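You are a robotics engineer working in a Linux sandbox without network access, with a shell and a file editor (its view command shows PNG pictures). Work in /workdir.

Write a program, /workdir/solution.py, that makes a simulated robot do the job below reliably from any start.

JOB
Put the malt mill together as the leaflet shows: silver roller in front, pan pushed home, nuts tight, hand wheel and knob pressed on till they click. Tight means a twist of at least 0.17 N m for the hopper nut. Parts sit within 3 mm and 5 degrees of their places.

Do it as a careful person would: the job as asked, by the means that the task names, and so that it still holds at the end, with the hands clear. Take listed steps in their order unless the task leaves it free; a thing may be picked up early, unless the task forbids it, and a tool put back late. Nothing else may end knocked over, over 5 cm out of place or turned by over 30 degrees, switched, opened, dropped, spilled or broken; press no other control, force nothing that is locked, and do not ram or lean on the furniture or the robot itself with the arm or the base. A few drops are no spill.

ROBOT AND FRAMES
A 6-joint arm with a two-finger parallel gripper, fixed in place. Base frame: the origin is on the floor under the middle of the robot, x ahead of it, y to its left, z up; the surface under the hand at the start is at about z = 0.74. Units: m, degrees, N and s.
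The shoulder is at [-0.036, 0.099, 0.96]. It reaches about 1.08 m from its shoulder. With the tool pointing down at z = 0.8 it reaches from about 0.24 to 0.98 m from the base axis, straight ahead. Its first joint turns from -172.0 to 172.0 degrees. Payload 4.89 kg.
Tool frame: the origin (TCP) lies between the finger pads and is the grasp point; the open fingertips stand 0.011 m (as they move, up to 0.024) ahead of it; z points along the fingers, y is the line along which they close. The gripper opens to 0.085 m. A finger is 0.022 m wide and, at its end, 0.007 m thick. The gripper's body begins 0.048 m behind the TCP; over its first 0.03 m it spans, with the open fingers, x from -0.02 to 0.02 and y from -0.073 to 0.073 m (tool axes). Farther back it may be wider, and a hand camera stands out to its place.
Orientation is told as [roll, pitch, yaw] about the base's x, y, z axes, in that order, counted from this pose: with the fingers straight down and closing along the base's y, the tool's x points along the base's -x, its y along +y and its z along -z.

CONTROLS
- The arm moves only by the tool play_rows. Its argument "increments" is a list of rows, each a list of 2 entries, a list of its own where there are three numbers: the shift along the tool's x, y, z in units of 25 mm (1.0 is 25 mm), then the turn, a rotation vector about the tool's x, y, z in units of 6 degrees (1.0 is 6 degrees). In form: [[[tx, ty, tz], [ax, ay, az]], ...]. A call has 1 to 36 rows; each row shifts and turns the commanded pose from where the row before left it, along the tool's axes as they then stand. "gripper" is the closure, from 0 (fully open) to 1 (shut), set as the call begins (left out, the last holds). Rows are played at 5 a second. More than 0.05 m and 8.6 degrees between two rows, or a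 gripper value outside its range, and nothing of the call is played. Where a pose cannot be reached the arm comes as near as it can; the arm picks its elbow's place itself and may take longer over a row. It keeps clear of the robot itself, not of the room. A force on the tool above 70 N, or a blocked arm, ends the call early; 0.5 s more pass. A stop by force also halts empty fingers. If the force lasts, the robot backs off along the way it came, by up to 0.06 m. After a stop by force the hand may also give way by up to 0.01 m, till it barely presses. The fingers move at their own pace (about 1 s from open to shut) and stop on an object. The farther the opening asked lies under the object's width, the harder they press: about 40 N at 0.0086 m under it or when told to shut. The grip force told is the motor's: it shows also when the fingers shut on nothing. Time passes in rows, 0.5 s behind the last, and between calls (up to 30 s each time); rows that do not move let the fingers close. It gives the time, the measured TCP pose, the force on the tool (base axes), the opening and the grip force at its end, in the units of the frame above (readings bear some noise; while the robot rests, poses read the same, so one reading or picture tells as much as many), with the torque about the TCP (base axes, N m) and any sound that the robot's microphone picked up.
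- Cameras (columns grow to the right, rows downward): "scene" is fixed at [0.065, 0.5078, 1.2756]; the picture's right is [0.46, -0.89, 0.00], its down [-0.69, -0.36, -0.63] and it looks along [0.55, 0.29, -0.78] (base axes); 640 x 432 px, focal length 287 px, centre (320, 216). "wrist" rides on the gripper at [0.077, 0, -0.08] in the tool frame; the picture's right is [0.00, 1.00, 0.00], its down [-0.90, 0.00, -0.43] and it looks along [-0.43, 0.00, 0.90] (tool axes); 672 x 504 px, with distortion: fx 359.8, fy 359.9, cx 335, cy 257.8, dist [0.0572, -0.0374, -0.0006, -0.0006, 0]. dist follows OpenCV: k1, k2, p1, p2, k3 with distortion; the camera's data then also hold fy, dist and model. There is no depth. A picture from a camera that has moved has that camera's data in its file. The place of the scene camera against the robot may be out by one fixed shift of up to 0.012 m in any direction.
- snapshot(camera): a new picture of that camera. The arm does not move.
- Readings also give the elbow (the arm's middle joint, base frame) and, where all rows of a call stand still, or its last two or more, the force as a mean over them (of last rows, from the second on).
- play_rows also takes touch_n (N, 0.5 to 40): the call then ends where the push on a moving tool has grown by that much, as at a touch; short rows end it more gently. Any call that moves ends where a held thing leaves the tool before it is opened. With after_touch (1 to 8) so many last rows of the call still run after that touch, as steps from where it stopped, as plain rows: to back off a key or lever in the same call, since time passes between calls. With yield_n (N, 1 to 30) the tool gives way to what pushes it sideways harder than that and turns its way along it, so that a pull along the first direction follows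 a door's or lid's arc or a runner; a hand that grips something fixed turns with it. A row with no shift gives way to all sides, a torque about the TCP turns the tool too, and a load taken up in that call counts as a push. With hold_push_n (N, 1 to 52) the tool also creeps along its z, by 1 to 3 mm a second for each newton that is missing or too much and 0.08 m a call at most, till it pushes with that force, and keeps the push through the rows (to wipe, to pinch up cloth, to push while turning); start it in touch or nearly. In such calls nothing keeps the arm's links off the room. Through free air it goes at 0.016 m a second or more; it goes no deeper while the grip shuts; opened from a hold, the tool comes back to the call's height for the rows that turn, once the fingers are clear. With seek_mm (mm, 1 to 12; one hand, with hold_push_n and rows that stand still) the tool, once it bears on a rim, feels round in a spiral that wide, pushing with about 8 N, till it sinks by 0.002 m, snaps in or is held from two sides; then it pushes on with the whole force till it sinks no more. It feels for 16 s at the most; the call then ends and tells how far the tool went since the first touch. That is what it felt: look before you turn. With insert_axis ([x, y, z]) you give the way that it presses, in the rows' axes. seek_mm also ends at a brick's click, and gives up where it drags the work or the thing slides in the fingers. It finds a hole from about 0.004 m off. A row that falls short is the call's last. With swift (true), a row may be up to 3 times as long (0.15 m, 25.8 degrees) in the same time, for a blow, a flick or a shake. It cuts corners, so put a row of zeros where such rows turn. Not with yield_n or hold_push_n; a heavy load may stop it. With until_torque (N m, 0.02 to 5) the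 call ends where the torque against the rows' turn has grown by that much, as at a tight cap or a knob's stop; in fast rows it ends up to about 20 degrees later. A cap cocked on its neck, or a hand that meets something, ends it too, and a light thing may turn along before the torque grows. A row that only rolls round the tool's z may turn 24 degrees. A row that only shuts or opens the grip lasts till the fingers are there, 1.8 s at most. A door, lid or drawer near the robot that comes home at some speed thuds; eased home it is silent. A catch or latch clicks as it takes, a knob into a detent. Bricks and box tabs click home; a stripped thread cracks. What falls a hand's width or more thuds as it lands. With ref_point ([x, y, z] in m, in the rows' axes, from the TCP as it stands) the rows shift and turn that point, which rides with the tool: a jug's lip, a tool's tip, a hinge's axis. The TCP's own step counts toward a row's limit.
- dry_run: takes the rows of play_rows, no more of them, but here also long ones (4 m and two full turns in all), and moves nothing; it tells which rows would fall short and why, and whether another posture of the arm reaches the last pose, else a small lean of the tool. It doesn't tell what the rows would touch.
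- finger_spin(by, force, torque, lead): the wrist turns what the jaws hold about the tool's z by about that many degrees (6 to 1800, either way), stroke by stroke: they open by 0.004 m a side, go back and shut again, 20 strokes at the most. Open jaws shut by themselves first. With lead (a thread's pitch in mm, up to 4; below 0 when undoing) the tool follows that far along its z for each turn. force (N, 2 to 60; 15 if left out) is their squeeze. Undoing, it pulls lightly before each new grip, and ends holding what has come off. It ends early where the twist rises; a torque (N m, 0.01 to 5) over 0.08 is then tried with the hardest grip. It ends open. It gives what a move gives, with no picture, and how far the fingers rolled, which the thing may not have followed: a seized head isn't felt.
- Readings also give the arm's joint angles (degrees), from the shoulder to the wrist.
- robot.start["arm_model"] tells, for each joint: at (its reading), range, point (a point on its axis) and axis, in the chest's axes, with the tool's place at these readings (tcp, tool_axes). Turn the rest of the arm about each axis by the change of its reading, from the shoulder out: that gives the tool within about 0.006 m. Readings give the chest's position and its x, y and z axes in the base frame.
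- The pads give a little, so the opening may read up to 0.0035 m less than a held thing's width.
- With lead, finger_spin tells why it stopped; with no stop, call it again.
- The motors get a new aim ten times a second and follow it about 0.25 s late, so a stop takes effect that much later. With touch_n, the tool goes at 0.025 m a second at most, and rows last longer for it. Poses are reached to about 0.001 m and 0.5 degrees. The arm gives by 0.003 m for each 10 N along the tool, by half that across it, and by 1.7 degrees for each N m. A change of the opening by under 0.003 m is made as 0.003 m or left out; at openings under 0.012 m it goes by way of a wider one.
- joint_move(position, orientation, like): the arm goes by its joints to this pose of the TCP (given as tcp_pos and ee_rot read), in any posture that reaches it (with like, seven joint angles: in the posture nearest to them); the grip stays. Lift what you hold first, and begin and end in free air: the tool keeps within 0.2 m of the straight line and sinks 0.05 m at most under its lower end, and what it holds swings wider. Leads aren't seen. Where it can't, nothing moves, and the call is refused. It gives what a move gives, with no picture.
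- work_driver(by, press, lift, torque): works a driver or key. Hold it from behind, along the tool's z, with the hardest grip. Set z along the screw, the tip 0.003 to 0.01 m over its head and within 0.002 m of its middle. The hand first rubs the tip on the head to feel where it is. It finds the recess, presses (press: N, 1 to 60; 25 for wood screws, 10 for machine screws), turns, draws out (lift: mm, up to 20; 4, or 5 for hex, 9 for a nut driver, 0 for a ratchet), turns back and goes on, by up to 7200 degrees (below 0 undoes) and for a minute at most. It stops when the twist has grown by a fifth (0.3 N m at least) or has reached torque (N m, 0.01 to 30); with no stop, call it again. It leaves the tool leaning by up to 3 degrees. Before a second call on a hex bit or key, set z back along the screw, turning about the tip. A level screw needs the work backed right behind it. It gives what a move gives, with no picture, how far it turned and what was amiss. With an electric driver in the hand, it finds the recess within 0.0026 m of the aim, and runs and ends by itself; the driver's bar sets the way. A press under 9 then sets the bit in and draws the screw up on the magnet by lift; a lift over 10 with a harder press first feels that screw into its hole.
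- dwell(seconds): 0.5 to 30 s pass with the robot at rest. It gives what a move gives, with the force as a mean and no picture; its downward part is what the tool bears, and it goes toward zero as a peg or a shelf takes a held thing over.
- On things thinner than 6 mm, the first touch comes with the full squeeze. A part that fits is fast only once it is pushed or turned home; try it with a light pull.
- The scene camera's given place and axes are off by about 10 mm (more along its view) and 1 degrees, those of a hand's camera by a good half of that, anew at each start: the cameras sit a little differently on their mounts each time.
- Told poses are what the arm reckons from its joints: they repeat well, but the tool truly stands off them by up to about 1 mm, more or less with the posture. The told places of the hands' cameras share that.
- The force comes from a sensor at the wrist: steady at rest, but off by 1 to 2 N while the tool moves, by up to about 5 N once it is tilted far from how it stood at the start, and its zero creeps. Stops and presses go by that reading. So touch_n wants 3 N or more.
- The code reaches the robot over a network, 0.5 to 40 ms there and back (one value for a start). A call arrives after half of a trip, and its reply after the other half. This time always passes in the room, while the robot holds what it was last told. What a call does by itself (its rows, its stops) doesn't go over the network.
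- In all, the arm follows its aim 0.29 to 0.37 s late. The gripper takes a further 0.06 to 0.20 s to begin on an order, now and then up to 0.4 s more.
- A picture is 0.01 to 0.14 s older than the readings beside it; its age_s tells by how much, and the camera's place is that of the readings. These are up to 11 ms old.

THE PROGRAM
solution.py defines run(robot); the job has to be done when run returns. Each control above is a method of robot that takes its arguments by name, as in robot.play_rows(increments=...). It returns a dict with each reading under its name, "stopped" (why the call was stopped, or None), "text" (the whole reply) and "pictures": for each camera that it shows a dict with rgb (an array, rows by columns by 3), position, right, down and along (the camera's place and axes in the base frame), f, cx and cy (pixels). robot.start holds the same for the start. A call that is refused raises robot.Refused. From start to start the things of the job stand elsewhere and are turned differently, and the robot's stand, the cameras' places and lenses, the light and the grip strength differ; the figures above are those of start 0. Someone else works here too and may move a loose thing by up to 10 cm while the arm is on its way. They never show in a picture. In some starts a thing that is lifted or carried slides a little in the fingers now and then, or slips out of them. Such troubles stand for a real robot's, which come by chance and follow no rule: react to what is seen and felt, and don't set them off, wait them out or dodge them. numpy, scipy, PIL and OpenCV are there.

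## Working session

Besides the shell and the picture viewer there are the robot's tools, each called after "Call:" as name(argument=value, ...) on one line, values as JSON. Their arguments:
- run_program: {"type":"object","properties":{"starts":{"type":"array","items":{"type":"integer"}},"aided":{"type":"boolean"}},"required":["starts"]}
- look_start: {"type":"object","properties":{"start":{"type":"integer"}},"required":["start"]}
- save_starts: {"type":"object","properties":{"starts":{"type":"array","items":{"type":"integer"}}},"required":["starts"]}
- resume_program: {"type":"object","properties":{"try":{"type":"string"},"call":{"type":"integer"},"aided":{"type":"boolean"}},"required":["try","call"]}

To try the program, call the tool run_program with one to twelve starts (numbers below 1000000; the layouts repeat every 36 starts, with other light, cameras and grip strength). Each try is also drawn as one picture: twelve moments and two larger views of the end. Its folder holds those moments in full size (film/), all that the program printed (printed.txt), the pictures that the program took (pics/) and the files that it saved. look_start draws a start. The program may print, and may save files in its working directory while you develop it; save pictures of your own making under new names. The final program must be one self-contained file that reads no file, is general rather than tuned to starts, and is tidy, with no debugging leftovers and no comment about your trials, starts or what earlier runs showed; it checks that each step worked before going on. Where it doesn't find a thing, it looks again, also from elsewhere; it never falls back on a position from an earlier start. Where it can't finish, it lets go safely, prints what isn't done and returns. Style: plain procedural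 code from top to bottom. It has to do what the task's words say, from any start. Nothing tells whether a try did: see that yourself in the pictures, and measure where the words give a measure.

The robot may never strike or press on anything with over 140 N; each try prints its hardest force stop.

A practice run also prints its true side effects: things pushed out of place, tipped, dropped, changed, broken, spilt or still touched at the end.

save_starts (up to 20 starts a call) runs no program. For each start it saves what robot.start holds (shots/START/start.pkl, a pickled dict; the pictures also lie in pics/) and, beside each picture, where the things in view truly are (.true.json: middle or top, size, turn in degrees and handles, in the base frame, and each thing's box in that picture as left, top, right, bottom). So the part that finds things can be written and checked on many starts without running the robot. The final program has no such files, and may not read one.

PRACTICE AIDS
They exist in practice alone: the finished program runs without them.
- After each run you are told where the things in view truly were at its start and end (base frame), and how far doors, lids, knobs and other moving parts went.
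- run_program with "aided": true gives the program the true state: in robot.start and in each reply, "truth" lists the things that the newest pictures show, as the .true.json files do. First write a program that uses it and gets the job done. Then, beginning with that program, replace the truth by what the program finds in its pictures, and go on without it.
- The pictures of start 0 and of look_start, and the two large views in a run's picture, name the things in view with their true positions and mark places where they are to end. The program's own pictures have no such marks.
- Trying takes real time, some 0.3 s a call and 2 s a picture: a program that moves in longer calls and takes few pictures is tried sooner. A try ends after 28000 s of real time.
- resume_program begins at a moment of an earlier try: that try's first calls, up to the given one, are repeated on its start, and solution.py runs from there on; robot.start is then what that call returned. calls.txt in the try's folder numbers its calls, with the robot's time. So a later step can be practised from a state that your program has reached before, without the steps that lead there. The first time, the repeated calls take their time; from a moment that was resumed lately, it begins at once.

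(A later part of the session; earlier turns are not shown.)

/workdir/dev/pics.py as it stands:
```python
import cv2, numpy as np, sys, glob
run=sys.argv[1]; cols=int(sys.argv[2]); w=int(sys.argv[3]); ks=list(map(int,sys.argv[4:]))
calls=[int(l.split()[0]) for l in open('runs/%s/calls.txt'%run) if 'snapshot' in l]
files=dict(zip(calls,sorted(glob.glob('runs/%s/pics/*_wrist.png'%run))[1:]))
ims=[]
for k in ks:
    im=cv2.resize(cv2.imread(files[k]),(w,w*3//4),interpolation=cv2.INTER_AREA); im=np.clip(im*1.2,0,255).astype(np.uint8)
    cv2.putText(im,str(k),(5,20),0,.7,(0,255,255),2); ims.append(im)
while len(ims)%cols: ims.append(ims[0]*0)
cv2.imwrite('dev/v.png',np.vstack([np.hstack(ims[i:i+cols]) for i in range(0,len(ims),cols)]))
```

```bash
cd /workdir; python3 dev/pics.py 064_start223654 3 520 199 205 208 350 355 358 363 365 367; cat dev/src/70_steps.py
```

```text
# ---------------------------------------------------------------- taking and putting down

def fingers_empty():
    return now.opening < now.grasp.width - 6


def too_faint(share, least):
    """Whether too few edges match; after failed attempts, a dull picture is given more trust."""
    return share < least * 0.93 ** len(now.mishaps)


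def check_hold(view):
    """Follow a slide of the held part in the fingers; the simplest pose that fits the view is taken."""
    held, believed = now.held, now.tool @ now.in_hand
    if fingers_empty():
        raise Failed('the %s slipped out of the fingers' % held.name)
    pose, share = fit([view], held.model, believed, SLIDING, (3, 2, 2), in_the_way(), now.tool)
    LOG('   tight', _m(believed, pose, held), '%.2f' % share)
    pads = now.tool @ at(z=fingertip(now.opening) - 8)
    for enough, spread, angles, reaches in ((0.9, SLIDING, [0], NEARBY), (0.9, TILTING, [0], NEARBY),
                                            (0.7, TILTING, [0, -10, 10], FAR_AND_WIDE)):
        starts = [at(z=-sunk) @ pads @ turn(EY, angle) @ inverse(pads) @ believed
                  for sunk in (0, 4, 8, 12) for angle in angles]
        for start in [pose] + starts if share < enough else ():
            found = fit([view], held.model, start, spread, reaches, in_the_way(), now.tool)
            pose, share = found if found[1] > share + 0.1 else (pose, share)
    LOG('   in hand', _m(believed, pose, held), '%.2f' % share)
    if too_faint(share, 0.4):
        raise Failed('the %s is not in the fingers as it was taken' % held.name)
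    if displacement(held, pose, believed) > (0.8 if share > 0.8 else 1.5) * MM:
        now.in_hand = inverse(now.tool) @ pose


def squeezed(in_hand, grasp):
    """A part's pose in the hand once the pads have centred it and laid it flat."""
    miss = in_hand @ grasp.square
    return shift(miss[0, 3], 0, miss[2, 3]) @ turn(EY, rotation_vector(miss)[1]) @ inverse(grasp.square)


def reach_for(thing, grasp):
    """Bring the open fingers round a thing, looking at it from a little way off and again once there."""
    now.tried = [thing.pose @ grasp.pose]
    travel(thing.pose @ grasp.pose @ shift(z=-STAND_OFF), grasp.opening)
    views = [look()]
    pose, share = fit_widely(views, thing, thing.pose, ON_TABLE)
    strayed = displacement(thing, pose, thing.pose)
    if strayed > 0.025 or too_faint(share, 0.5 if strayed > 3 * MM else 0.35):
        raise Failed('the %s is not where it was' % thing.name)
    if odd_share(views, thing, turned_right(views, thing, pose)) > odd_share(views, thing, pose) + 0.3:
        raise Failed('the %s is turned another way' % thing.name)
    thing.pose = pose
    settle(thing.pose @ grasp.pose @ shift(z=-0.04))
    if not feel(0.04 * now.aim[:3, 2], 0.004, 8):
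        raise Failed('the fingers met something on their way to the %s' % thing.name)
    views = [look()]
    share = fit(views, thing.model, thing.pose, ON_TABLE, (4, 3, 2), in_the_way(thing))[1]
    pose, better = fit(views, thing.model, thing.pose, ON_TABLE, NEARBY, in_the_way(thing))
    if better > max(share + 0.25, 0.7):
        thing.pose = pose
    elif too_faint(share, 0.35):
        raise Failed('the %s is not between the fingers' % thing.name)


def take(plan):
    """Grasp a thing as planned and lift it a little; one that holds on to something is put back."""
    thing, grasp = plan.thing, plan.grasp
    thing.pose = plan.origin
    reach_for(thing, grasp)
    start, unloaded, heaviest = now.aim, now.force[2], 36 if thing is now.frame else 10
    set_fingers(grasp.width - 10)
    if abs(now.opening - grasp.width) > 4.5:
        set_fingers(grasp.opening)
        raise Failed('the fingers missed the %s' % thing.name)
    now.held, now.grasp, now.in_hand = thing, grasp, squeezed(inverse(now.tool) @ thing.pose, grasp)
    lifted = feel(0.025 * EZ, 0.005, heaviest + 4) and unloaded - now.force[2] < heaviest
    if not lifted and not fingers_empty():
        move(start, 0.005, touch_n=heaviest + 4)
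        release()
        raise Failed('the %s is stuck' % thing.name)
    check_hold(look())


def release():
    """Open the fingers and draw them back."""
    now.held.pose, now.held = now.tool @ now.in_hand, None
    set_fingers(ajar(now.grasp))
    nudge(-STAND_OFF * now.aim[:3, 2], 0.015)


def stands_high(goal):
    """Whether the held thing's lowest point is well above where it would be at a goal pose."""
    actual, wanted = (apply(pose, now.held.model.corners)[:, 2].min() for pose in (now.tool @ now.in_hand, goal))
    return not fingers_empty() and actual > wanted + 0.008


def set_down(goal):
    """Put the held thing on the table."""
    thing, now.tried = now.held, [goal @ inverse(now.in_hand)]
    travel(shift(z=0.03) @ goal @ inverse(now.in_hand))
    feel(-0.038 * EZ, 1.5 * MM, 24 if thing is now.frame else 6)
    if stands_high(goal):
        check_hold(look())
    if stands_high(goal):
        raise Failed('there is something in the way of the %s' % thing.name)
    release()
    thing.pose = goal


def clear_hand():
    """Get the hand empty and free: what it still holds goes back to where it was taken."""
    if now.held is not None and not fingers_empty():
        try:
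            return set_down(now.held.pose)
        except Failed:
            if not fingers_empty():
                feel((now.table - now.tool[2, 3]) * EZ, 0.005, 8)
                return release()
    if now.held is not None:
        now.held.pose, now.held = shift(*now.tool[:2, 3] - now.held.pose[:2, 3]) @ now.held.pose, None
    if now.tool[2, 3] < now.table + 0.25:
        feel(-STAND_OFF * now.aim[:3, 2], 0.01, 12)


def free_spots(thing):
    """A few places on the table within easy reach that may have room for a thing, the best first."""
    others = [other for other in now.things if other is not thing]
    radius, spots = np.linalg.norm(thing.model.size[:2]) / 2, []
    for side in range(-60, 61, 3):
        for reach in np.arange(0.48, 0.88, 0.03):
            spot = polar(outward(now.frame.pose[:3, 3])[0] + side, reach, now.table)[:3, 3]
            room = min(distance_to(others, np.array([[*spot, radius + 0.04]])) + 0.04,
                       inside_by(now.outline, spot)[0] - radius - 0.03)
            if room + radius > min(thing.model.size[:2]) / 2 + 0.012:
                cost = np.linalg.norm(spot - thing.pose[:3, 3]) + abs(reach - 0.66) - 6 * room
                spots.append((cost + 20 * max(0.012 - room, 0), spot))
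    chosen = []
    for _, spot in sorted(spots, key=lambda entry: entry[0]):
        if all(np.linalg.norm(spot - other) > 0.06 for other in chosen):
            chosen.append(spot)
    return chosen[:8]


def has_room(thing, pose):
    """Whether a thing at a pose keeps off the others and off the table's edge."""
    spheres, others = part_spheres(thing.model, pose), [other for other in now.things if other is not thing]
    return distance_to(others, spheres) > 0.01 and inside_by(now.outline, spheres).min() > 0.025


def tilt_of(pose):
    return angle_between(pose[:3, 2], EZ)


def put_on_table(part, pose):
    """The pose shifted so that the part touches the table with its middle over the origin."""
    pose = shift(*-apply(pose, part.model.middle)) @ pose
    return shift(z=now.table - apply(pose, part.model.corners)[:, 2].min()) @ pose


def toppled(part, pose):
    """How a part comes to rest that is let go at a pose."""
    from_centre = part.model.corners - part.model.face.mean(axis=0)
    for step in np.r_[[3.0] * 40, 0.8 ** np.arange(-4, 12)]:
        corners = from_centre @ pose[:3, :3].T
        pose = turn(unit(np.cross(corners[corners[:, 2].argmin()], EZ)), step) @ pose
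    pose = most_upright(part, pose)
    return put_on_table(part, levelled(part, pose) if tilt_of(pose) < 8 else pose)


def straighter(part, pose):
    """Pairs of a pose in which to let go of a part and the more upright one that it topples to."""
    tilt, found = tilt_of(pose), []
    for side in [heading(pose[:3, 2])] if tilt < 170 else heading(pose[:3, 0]) + np.arange(0, 360, 45):
        axis = turn(EZ, side)[:3, 1]
        for left in [angle for angle in (0, 15, 30, 45, 60, 75, 90, 100, 110, 120, 135) if angle < tilt]:
            rest = put_on_table(part, turn(axis, left - tilt) @ pose)
            ends = [toppled(part, turn(axis, more) @ rest) for more in (0, 8)]
            if max(map(tilt_of, ends)) <= max(tilt - 25, 1):
                found.append((rest, ends[0]))
    return sorted(found, key=lambda pair: round(tilt_of(pair[1]) / 20) * 1000 + tilt_of(pair[0]))


def keep_off_table(tools, opening):
    """Which of the tool poses lean little enough and keep the hand off the table."""
    hand = hand_model(round(opening)).spheres
    lowest = tools[:, 2, 3] + (tools[:, 2, :3] @ hand[:, :3].T - hand[:, 3]).min(axis=1)
    return (lowest > now.table + 1.2 * MM) & (tools[:, 2, 2] < -0.41)


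def askew(grasps, count):
    """Grasps that come at a part a little askew, so that the closing pads turn it square."""
    for index in now.chance.integers(len(grasps), size=count):
        grasp, step = grasps[index], now.chance.normal(size=6)
        pads = at(z=fingertip(grasp.width) - 5)
        miss = pads @ twist(step * (3 * MM, 3 * MM, MM, 0.25, 0.1, 0.25)) @ inverse(pads)
        yield SimpleNamespace(pose=grasp.pose @ miss, square=grasp.pose, width=grasp.width, cost=step @ step / 3,
                              opening=min(grasp.width + now.chance.uniform(5, 18), FULL_OPENING))


def holds_for(part, grasps, pose, rest):
    """The holds (cost, grasp, origin) on a part at a pose with which it could be put down at rest."""
    origins = pose @ part.alike
    for grasp in grasps:
        free = keep_off_table(origins @ grasp.pose, grasp.opening)
        free &= keep_off_table(rest @ part.alike @ grasp.square, grasp.opening)
        cost, origin = easiest_pose(part, origins[free], grasp, grasp.opening)
        if origin is not None:
            yield cost + grasp.cost, grasp, origin


def can_go_on(part, pose, seats):
    """Whether a part at a pose can be taken for fitting or be set straighter."""
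    if tilt_of(pose) < 1:
        return not seats or best_grasp(part, part.fitting, pose, seats) is not None
    return any(any(holds_for(part, part.shifting, pose, rest)) for rest, _ in straighter(part, pose))


def shifts(part, grasps, lying, rest):
    """Plans that put a part down at rest on a free spot, each with the shift and turn that take it there."""
    holds = sorted(holds_for(part, grasps, lying, rest), key=lambda hold: hold[0])[:12]
    for spot in free_spots(part) if holds else ():
        plans = []
        for place in (shift(*spot[:2]) @ turn(EZ, yaw) for yaw in range(0, 360, 30)):
            for cost, grasp, origin in holds if has_room(part, place @ rest) else ():
                goal = place @ rest @ inverse(lying) @ origin
                plans.append(SimpleNamespace(thing=part, grasp=grasp, origin=origin, goal=goal, place=place,
                                             cost=cost + strain(goal @ grasp.square)))
        offered = []
        for plan in sorted(plans, key=lambda plan: plan.cost):
            if plan.cost < np.inf and not any(plan.place is place for place in offered) and \
                    hand_room(part, plan.goal, SimpleNamespace(pose=plan.grasp.square), ajar(plan.grasp)) > MM:
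                offered.append(plan.place)
                yield plan


def plan_shift(part, seats=()):
    """A move that brings a part nearer to being taken for fitting: upright, in free space and in reach."""
    lying, fallback = most_upright(part, part.pose), None
    for rest, end in straighter(part, lying) + [(put_on_table(part, lying), toppled(part, lying))]:
        for plan in shifts(part, part.shifting, lying, rest):
            if mishaps_near(plan.origin @ plan.grasp.pose) < 2 and can_go_on(part, plan.place @ end, seats):
                return plan
            fallback = fallback or plan
    return fallback


def plan_freeing(part):
    """For a part that is hemmed in: a move of a part beside it, or one with a grasp that is askew."""
    for other in now.parts:
        if other is not part and other.on_mill is None:
            plan = plan_shift(other) if distance_to([other], part_spheres(part.model, part.pose)) < 0.03 else None
            if plan is not None:
                return plan
    grasps = (askew(part.shifting, 12000 // (len(part.alike) + 3)) for _ in range(3))
    rest = put_on_table(part, part.pose)
    return next((plan for some in grasps for plan in shifts(part, some, part.pose, rest)), None)


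def move_aside(part, seats=()):
    """Put a part on a free spot of the table, as upright as the hand can set it."""
    plan = plan_shift(part, seats) or plan_freeing(part)
    if plan is None:
        raise Failed('the hand cannot get at the %s' % part.name)
    take(plan)
    set_down(plan.goal)
    search(plan.thing)


def fetch(part):
    """Take a part so that it can be fitted, after moving or righting it if need be; gives its seat."""
    seats = [now.frame.pose @ seat for seat in part.seats]
    for _ in range(6):
        plan = best_grasp(part, part.fitting, part.pose, seats)
        LOG('plan', part.name, None if plan is None else _r(plan.cost, 2))
        if plan is not None:
            take(plan)
            return inverse(now.frame.pose) @ plan.goal
        move_aside(part, seats)
    raise Failed('the %s cannot be taken for fitting' % part.name)
```

View /workdir/dev/v.png

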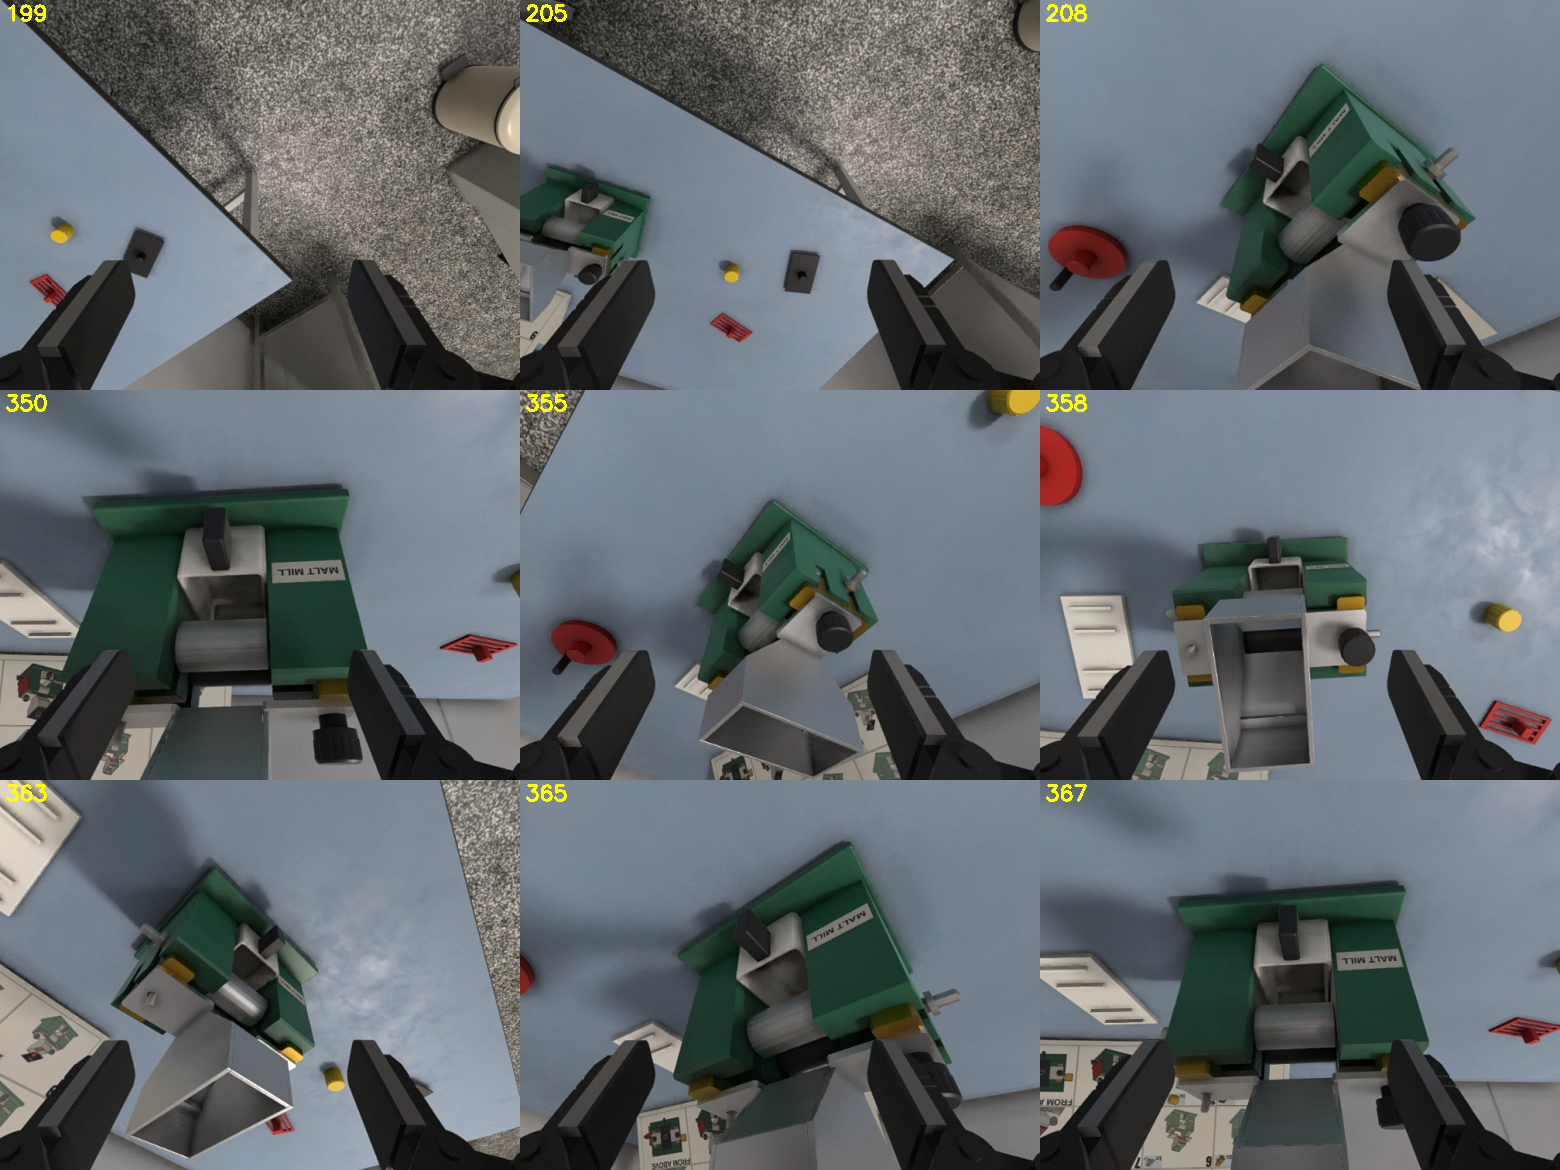

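```bash
cd /workdir; ls runs/064_start223654/pics | grep png | sort -n | (head -8; echo ...; tail -5); grep -c snapshot runs/064_start223654/calls.txt;  ls runs/064_start223654/pics | grep -c wrist.png; ls runs/064_start223654/pics | grep -c scene.png
```

```text
000_scene.png
000_wrist.png
004_wrist.png
006_wrist.png
009_wrist.png
011_wrist.png
014_wrist.png
016_wrist.png
...
455
456
1
```

```bash
cd /workdir; sed -i "s|sorted(glob.glob('runs/%s/pics/\*_wrist.png'%run))|sorted(glob.glob('runs/%s/pics/*_wrist.png'%run),key=lambda f:int(f.split('/')[-1].split('_')[0]))|" dev/pics.py; python3 dev/pics.py 064_start223654 3 520 199 205 208 350 355 358 363 365 367; awk '$2>300 && $2<450' runs/064_start223654/calls.txt | awk '{printf "%s:%s:%s  ", $1,$2,substr($4,1,1)}' | fold -w 200
```

```text
142:305.7:p  143:307.0:p  144:308.2:p  145:309.9:p  146:312.6:p  147:313.8:p  148:313.8:s  149:317.1:p  150:317.1:s  151:320.2:p  152:320.3:s  153:354.7:p  154:354.7:s  155:358.0:p  156:358.1:s  157:3
61.4:p  158:361.4:s  159:370.1:p  160:370.1:s  161:371.6:p  162:372.7:p  163:373.7:p  164:374.8:p  165:377.4:p  166:377.4:s  167:379.0:p  168:380.8:p  169:380.8:s  170:387.6:p  171:387.6:s  172:389.2:
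p  173:394.8:p  174:396.9:p  175:398.6:p  176:398.6:s  177:402.4:p  178:402.4:s  179:404.3:p  180:407.0:p  181:407.0:s  182:410.5:p  183:413.6:p  184:415.4:p  185:415.5:s  186:418.6:p  187:418.7:s  18
8:422.2:p  189:422.2:s  190:425.5:p  191:425.5:s  192:447.6:p  193:447.7:s  
```

View /workdir/dev/v.png

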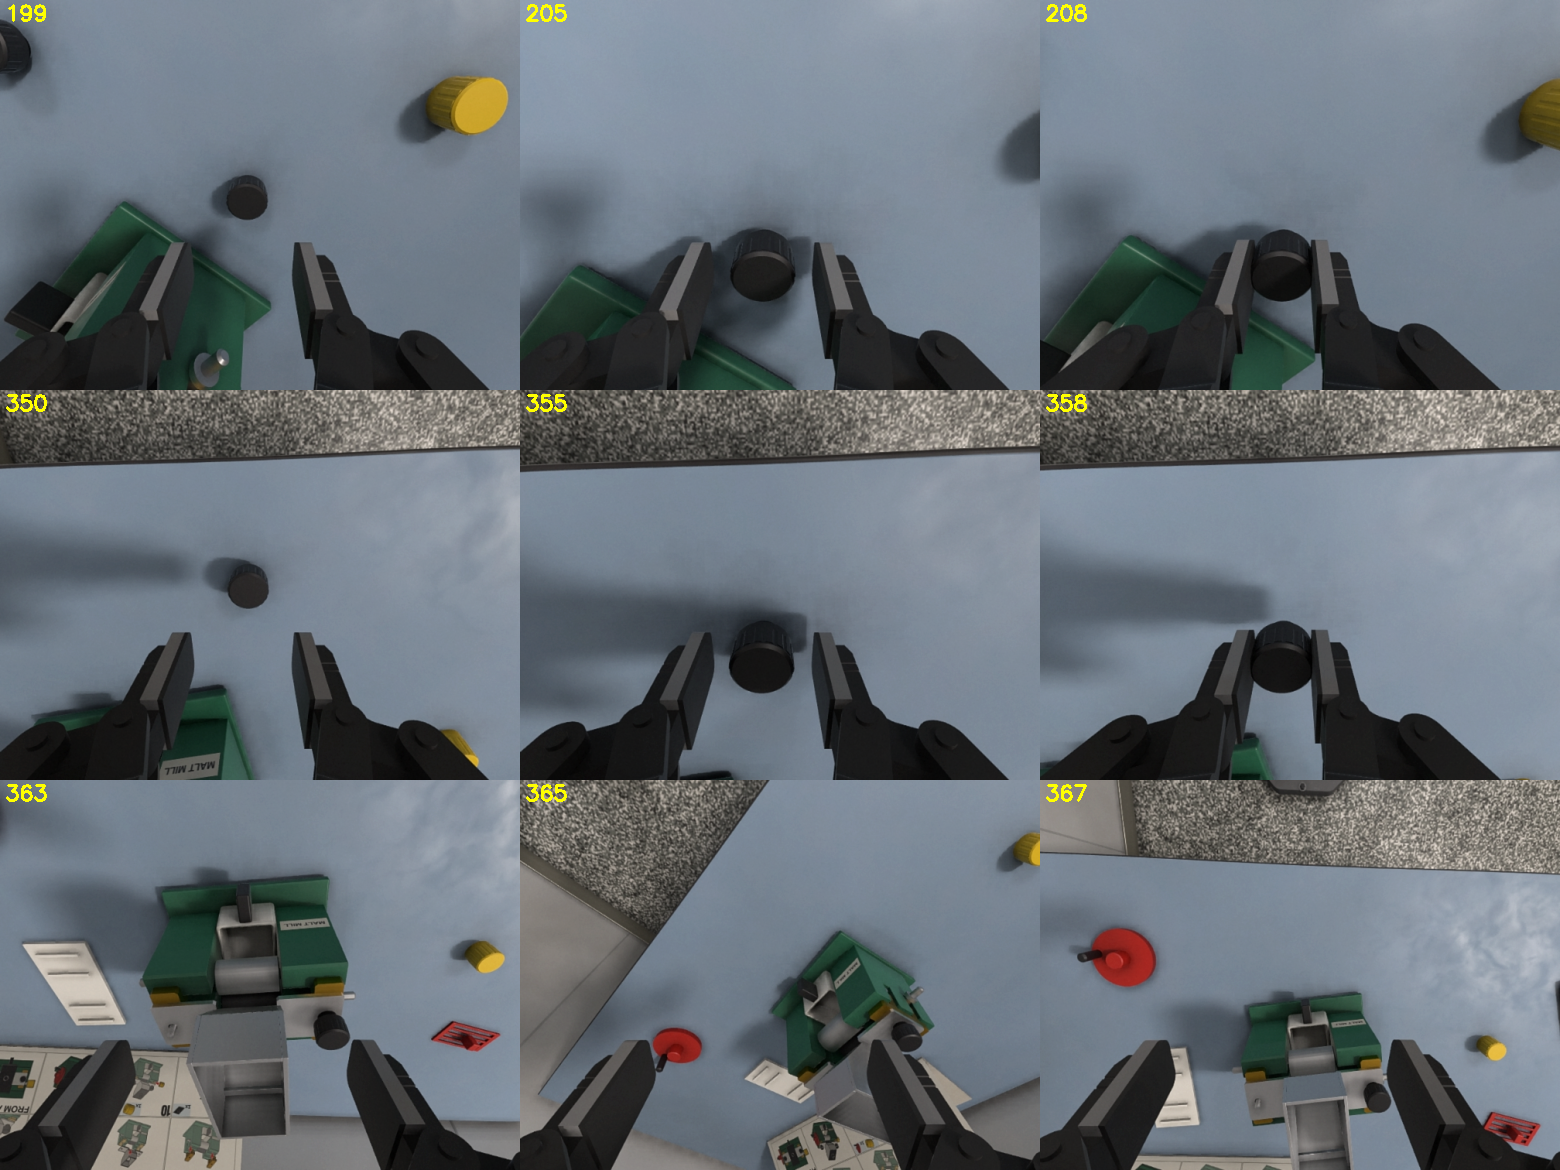

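```bash
cd /workdir; sed -n '/^def routes/,/^def nudge/p' dev/src/25_arm.py | head -120; grep -n '^def ' dev/src/25_arm.py
cat > dev/guards.py <<'E'
import cv2, numpy as np, glob, sys
ims=[]
for d in sorted(glob.glob('runs/%s_start*'%sys.argv[1])):
    kinds=[l.split() for l in open(d+'/calls.txt')]
    snaps=[int(k[0]) for k in kinds if 'snapshot' in k[3]]
    files=sorted(glob.glob(d+'/pics/*_wrist.png'),key=lambda f:int(f.split('/')[-1].split('_')[0]))[1:]
    gaps=np.diff(snaps); long=np.where(gaps>60)[0]
    if len(long)<2: continue
    i=long[-1]+1
    best=None
    for j in range(i+1,min(i+14,len(files))):
        im=cv2.imread(files[j]).astype(int)
        red=((im[...,2]>1.8*im[...,1])&(im[...,2]>50))[150:420,230:440].sum()
        green=((im[...,1]>1.5*im[...,2])&(im[...,1]>30)).sum()
        if red>300 and green>2000: best=j
        elif best is not None and red<300: break
    im=cv2.imread(files[best])[60:480,120:550]; im=np.clip(im*1.3,0,255).astype(np.uint8)
    im=cv2.resize(im,(380,370)); cv2.putText(im,d.split('start')[1]+' #%d'%snaps[best],(5,20),0,.6,(0,255,255),2); ims.append(im)
while len(ims)%4: ims.append(ims[0]*0)
cv2.imwrite('dev/v.png',np.vstack([np.hstack(ims[i:i+4]) for i in range(0,len(ims),4)]))
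E
python3 dev/guards.py 064
```

```text
23:def joints_for(tool):
48:def arm_chain(joints):
57:def outward(point):
63:def polar(direction, radius, z):
67:def distance_to(things, spheres):
81:def part_spheres(part, pose):
86:def inside_by(border, points):
91:def clearance(tool, opening, but=()):
110:def read(reply):
120:def line(start, end, step=0.04, angle=7.5):
128:def swing(start, end):
135:def thinned(start, poses):
145:def play(poses, rest=0, **options):
159:def move(goal, step=0.04, **options):
163:def settle(goal):
177:def nudge(way, step=0.04, **options):
182:def feel(way, step, force):
197:def closure(opening):
201:def set_fingers(opening):
205:def drawn_in(tool, way):
210:def raised(tool, height):
220:def is_clear(poses, opening, margin):
231:def close_set(poses):
235:def off_the_edge(poses, keep):
245:def let_down(poses, opening, margin):
258:def route(goal, opening, margin):
288:def edge_out():
300:def travel(goal, opening=None):
319:def camera_aim(target, distance, direction, dip):
```

View /workdir/dev/v.png

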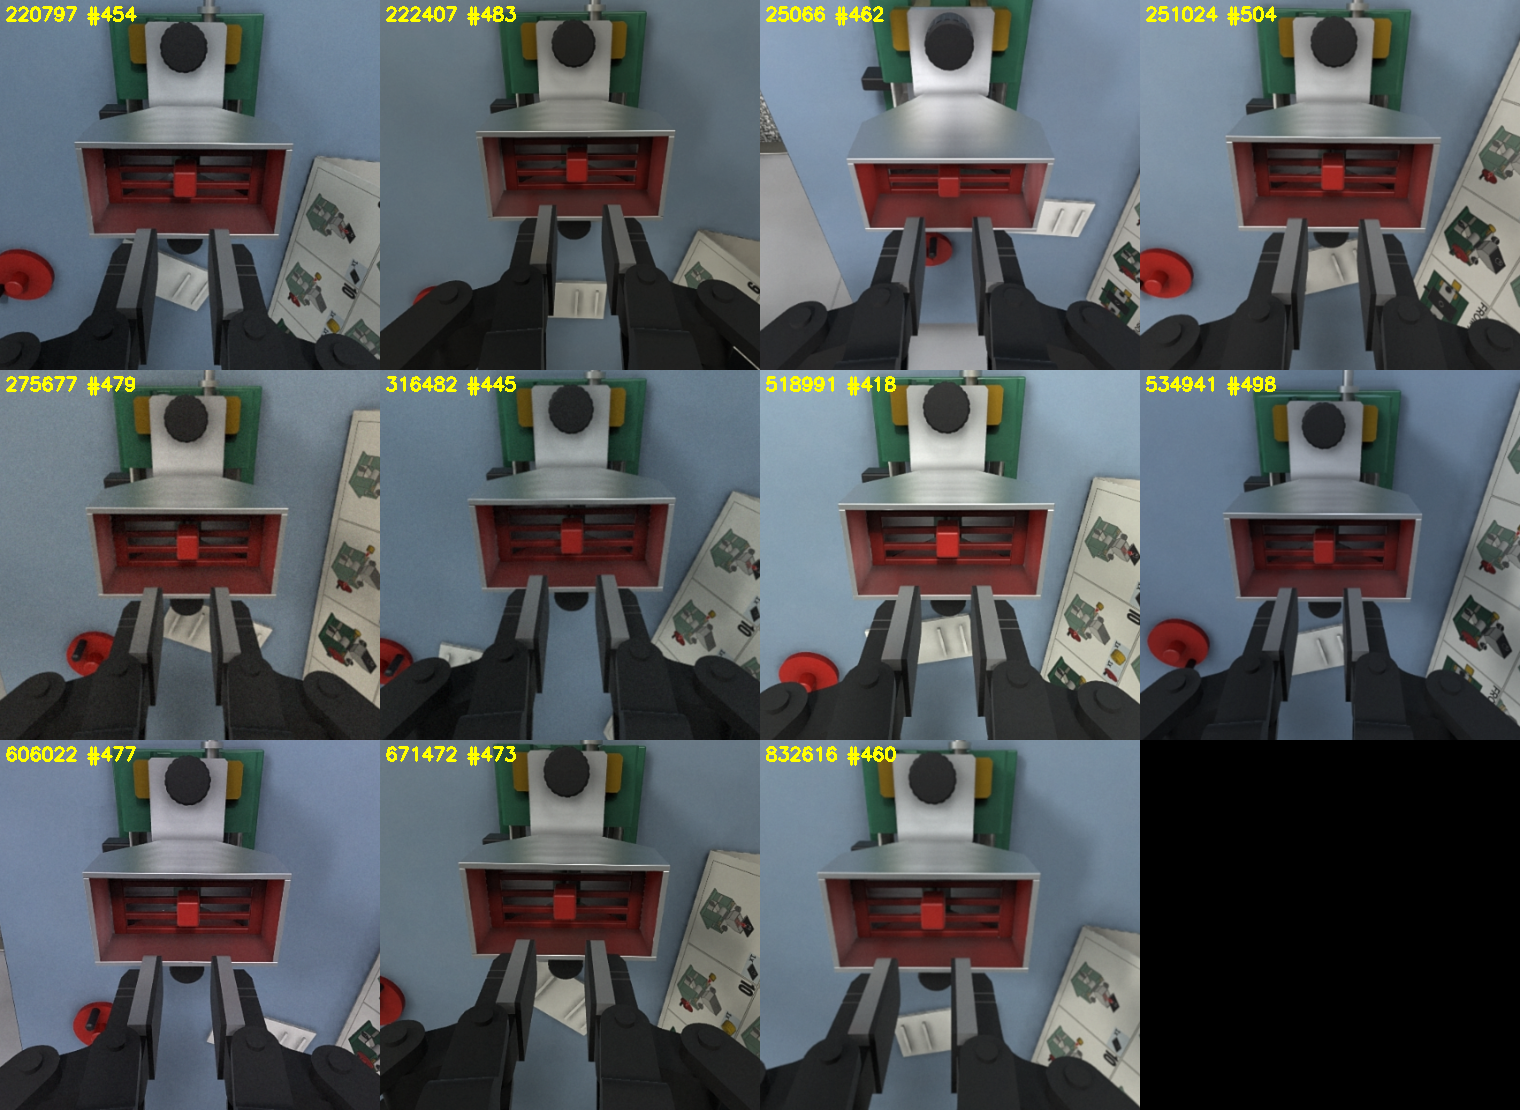

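```bash
cd /workdir; sed -n 205,318p dev/src/25_arm.py
```

```text
def drawn_in(tool, way):
    """The pose shifted towards the robot."""
    return shift(*-way * turn(EZ, outward(tool[:3, 3])[0])[:3, 0]) @ tool


def raised(tool, height):
    """The pose at least that high, drawn in or ahead as far as the arm's reach demands; or None."""
    high = shift(z=max(height - tool[2, 3], 0)) @ tool
    for way in np.arange(0, 0.3, 0.015):
        for pose in drawn_in(high, way), shift(x=way) @ high, shift(x=way) @ drawn_in(high, way):
            if joints_for(pose) is not None:
                return pose
    return None


def is_clear(poses, opening, margin):
    """Whether the hand and its load keep a margin along close-set poses."""
    index = 0
    while index < len(poses):
        room = clearance(poses[index], opening)
        if room < margin:
            return False
        index += 1 + int((room - margin) / 0.007)
    return True


def close_set(poses):
    return poses[:1] + [pose for a, b in zip(poses, poses[1:]) for pose in line(a, b, 0.009)]


def off_the_edge(poses, keep):
    """A level way, bent to lead the load away from the table's edge, up to a distance that it is to keep."""
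    middles = np.array([apply(pose @ now.in_hand, now.held.model.middle) for pose in poses])
    beyond = middles[:, :2] @ now.outline[:, :2].T + now.outline[:, 2]
    inside, from_ends = -beyond.max(axis=1), np.linalg.norm(middles[:, None] - middles[[0, -1]], axis=2)
    wanted = np.minimum((inside[[0, -1]] + from_ends).min(axis=1), keep)
    ways = np.minimum(inside - wanted, 0)[:, None] * unit(np.exp(beyond / 0.03) @ now.outline[:, :2])
    return close_set([shift(*way) @ pose for way, pose in zip(ways, poses)])


def let_down(poses, opening, margin):
    """A level way, let down so that the load passes as low over the table as the things on it allow."""
    drops = []
    for pose in poses[::3]:
        height = apply(pose @ now.in_hand, now.held.model.corners)[:, 2].min() - now.table
        steps = np.arange(0, max(height - CARRY_HEIGHT, MM), 0.015)
        drops.append(next((last for last, drop in zip(steps, steps[1:])
                           if clearance(shift(z=-drop) @ pose, opening) < margin + 0.009), steps[-1]))
    along = np.cumsum([0] + [max(way, angle * MM) for way, angle in map(gap, poses, poses[1:])])
    sloped = (np.array(drops) + 2 * np.abs(along[::3, None] - along[::3])).min(axis=1)
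    return close_set([shift(z=-drop) @ pose for drop, pose in zip(np.interp(along, along[::3], sloped), poses)])


def route(goal, opening, margin):
    """The legs of the lowest clear way to the goal: up, across by the joints and down."""
    if joints_for(goal) is None:
        return None
    near_ends = [min(clearance(pose, opening) - 0.0015, margin / 6) for pose in (now.aim, goal)]

    def legs_by(*across):
        legs = line(now.aim, across[0][0], 0.004), *across, line(across[-1][-1], goal, 0.004)
        margins = near_ends[0], *[margin] * len(across), near_ends[1]
        return legs if all(is_clear(leg, opening, room) for leg, room in zip(legs, margins)) else None

    keeps = EDGE_DISTANCES if now.held is not None and margin > 0.01 else [0]
    lowest = min(now.aim[2, 3], goal[2, 3])
    if np.linalg.norm(now.aim[:2, 3] - goal[:2, 3]) > 0.06:
        lowest = max(lowest, now.table + 0.13)
    for height in np.r_[lowest, np.arange(lowest + 0.02, now.table + 0.5, 0.02)]:
        up, over = raised(now.aim, height), raised(goal, height)
        if up is None or over is None or not all(is_clear([pose], opening, margin) for pose in (up, over)):
            continue
        for keep, radius in product(keeps, (np.inf, 0.65, 0.52)):
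            first, last = (drawn_in(pose, max(outward(pose[:3, 3])[1] - radius, 0)) for pose in (up, over))
            if joints_for(first) is None or joints_for(last) is None:
                continue
            across = [up] + line(up, first, 0.007), swing(first, last), line(last, over, 0.007)
            legs = legs_by(off_the_edge(sum(across, []), keep)) if keep else legs_by(*across)
            if legs is not None:
                return (keep and legs_by(let_down(legs[1], opening, margin))) or legs
    return None


def edge_out():
    """Where the way up is tight, feel a little way up or back, whichever has more room; tells whether it moved."""
    def room(end):
        return min(clearance(pose, now.opening) for pose in line(now.aim, end, 0.005))

    higher = raised(now.aim, now.aim[2, 3] + 0.07)
    if higher is None or room(higher) > 0.01:
        return False
    end = max(higher, now.aim @ shift(z=-0.07), key=room)
    return feel((end[:3, 3] - now.aim[:3, 3]) / 2, 0.004, 8)


def travel(goal, opening=None):
    """Go to a pose clear of everything known, with the fingers set to an opening on the way."""
    widest = now.opening if opening is None else max(opening, now.opening)
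    margins = (0.03, 0.016, 0.006) if now.held is now.frame else (0.016, 0.006)
    for _ in range(5):
        legs = next(filter(None, (route(goal, widest, margin) for margin in margins)), None)
        if legs is not None or not edge_out():
            break
    if legs is None:
        raise Failed('no clear way for the arm')
    poses = [now.aim]
    for leg in legs:
        if len(leg) > 1 or not np.allclose(poses[-1], leg[0], atol=1e-5):
            poses += thinned(poses[-1], leg) + [leg[-1]] * 2
    options = {} if opening is None else {'gripper': closure(opening)}
    if not play(poses[1:] or [goal], **options):
        raise Failed('the arm was stopped on its way: %s' % now.stop)
```

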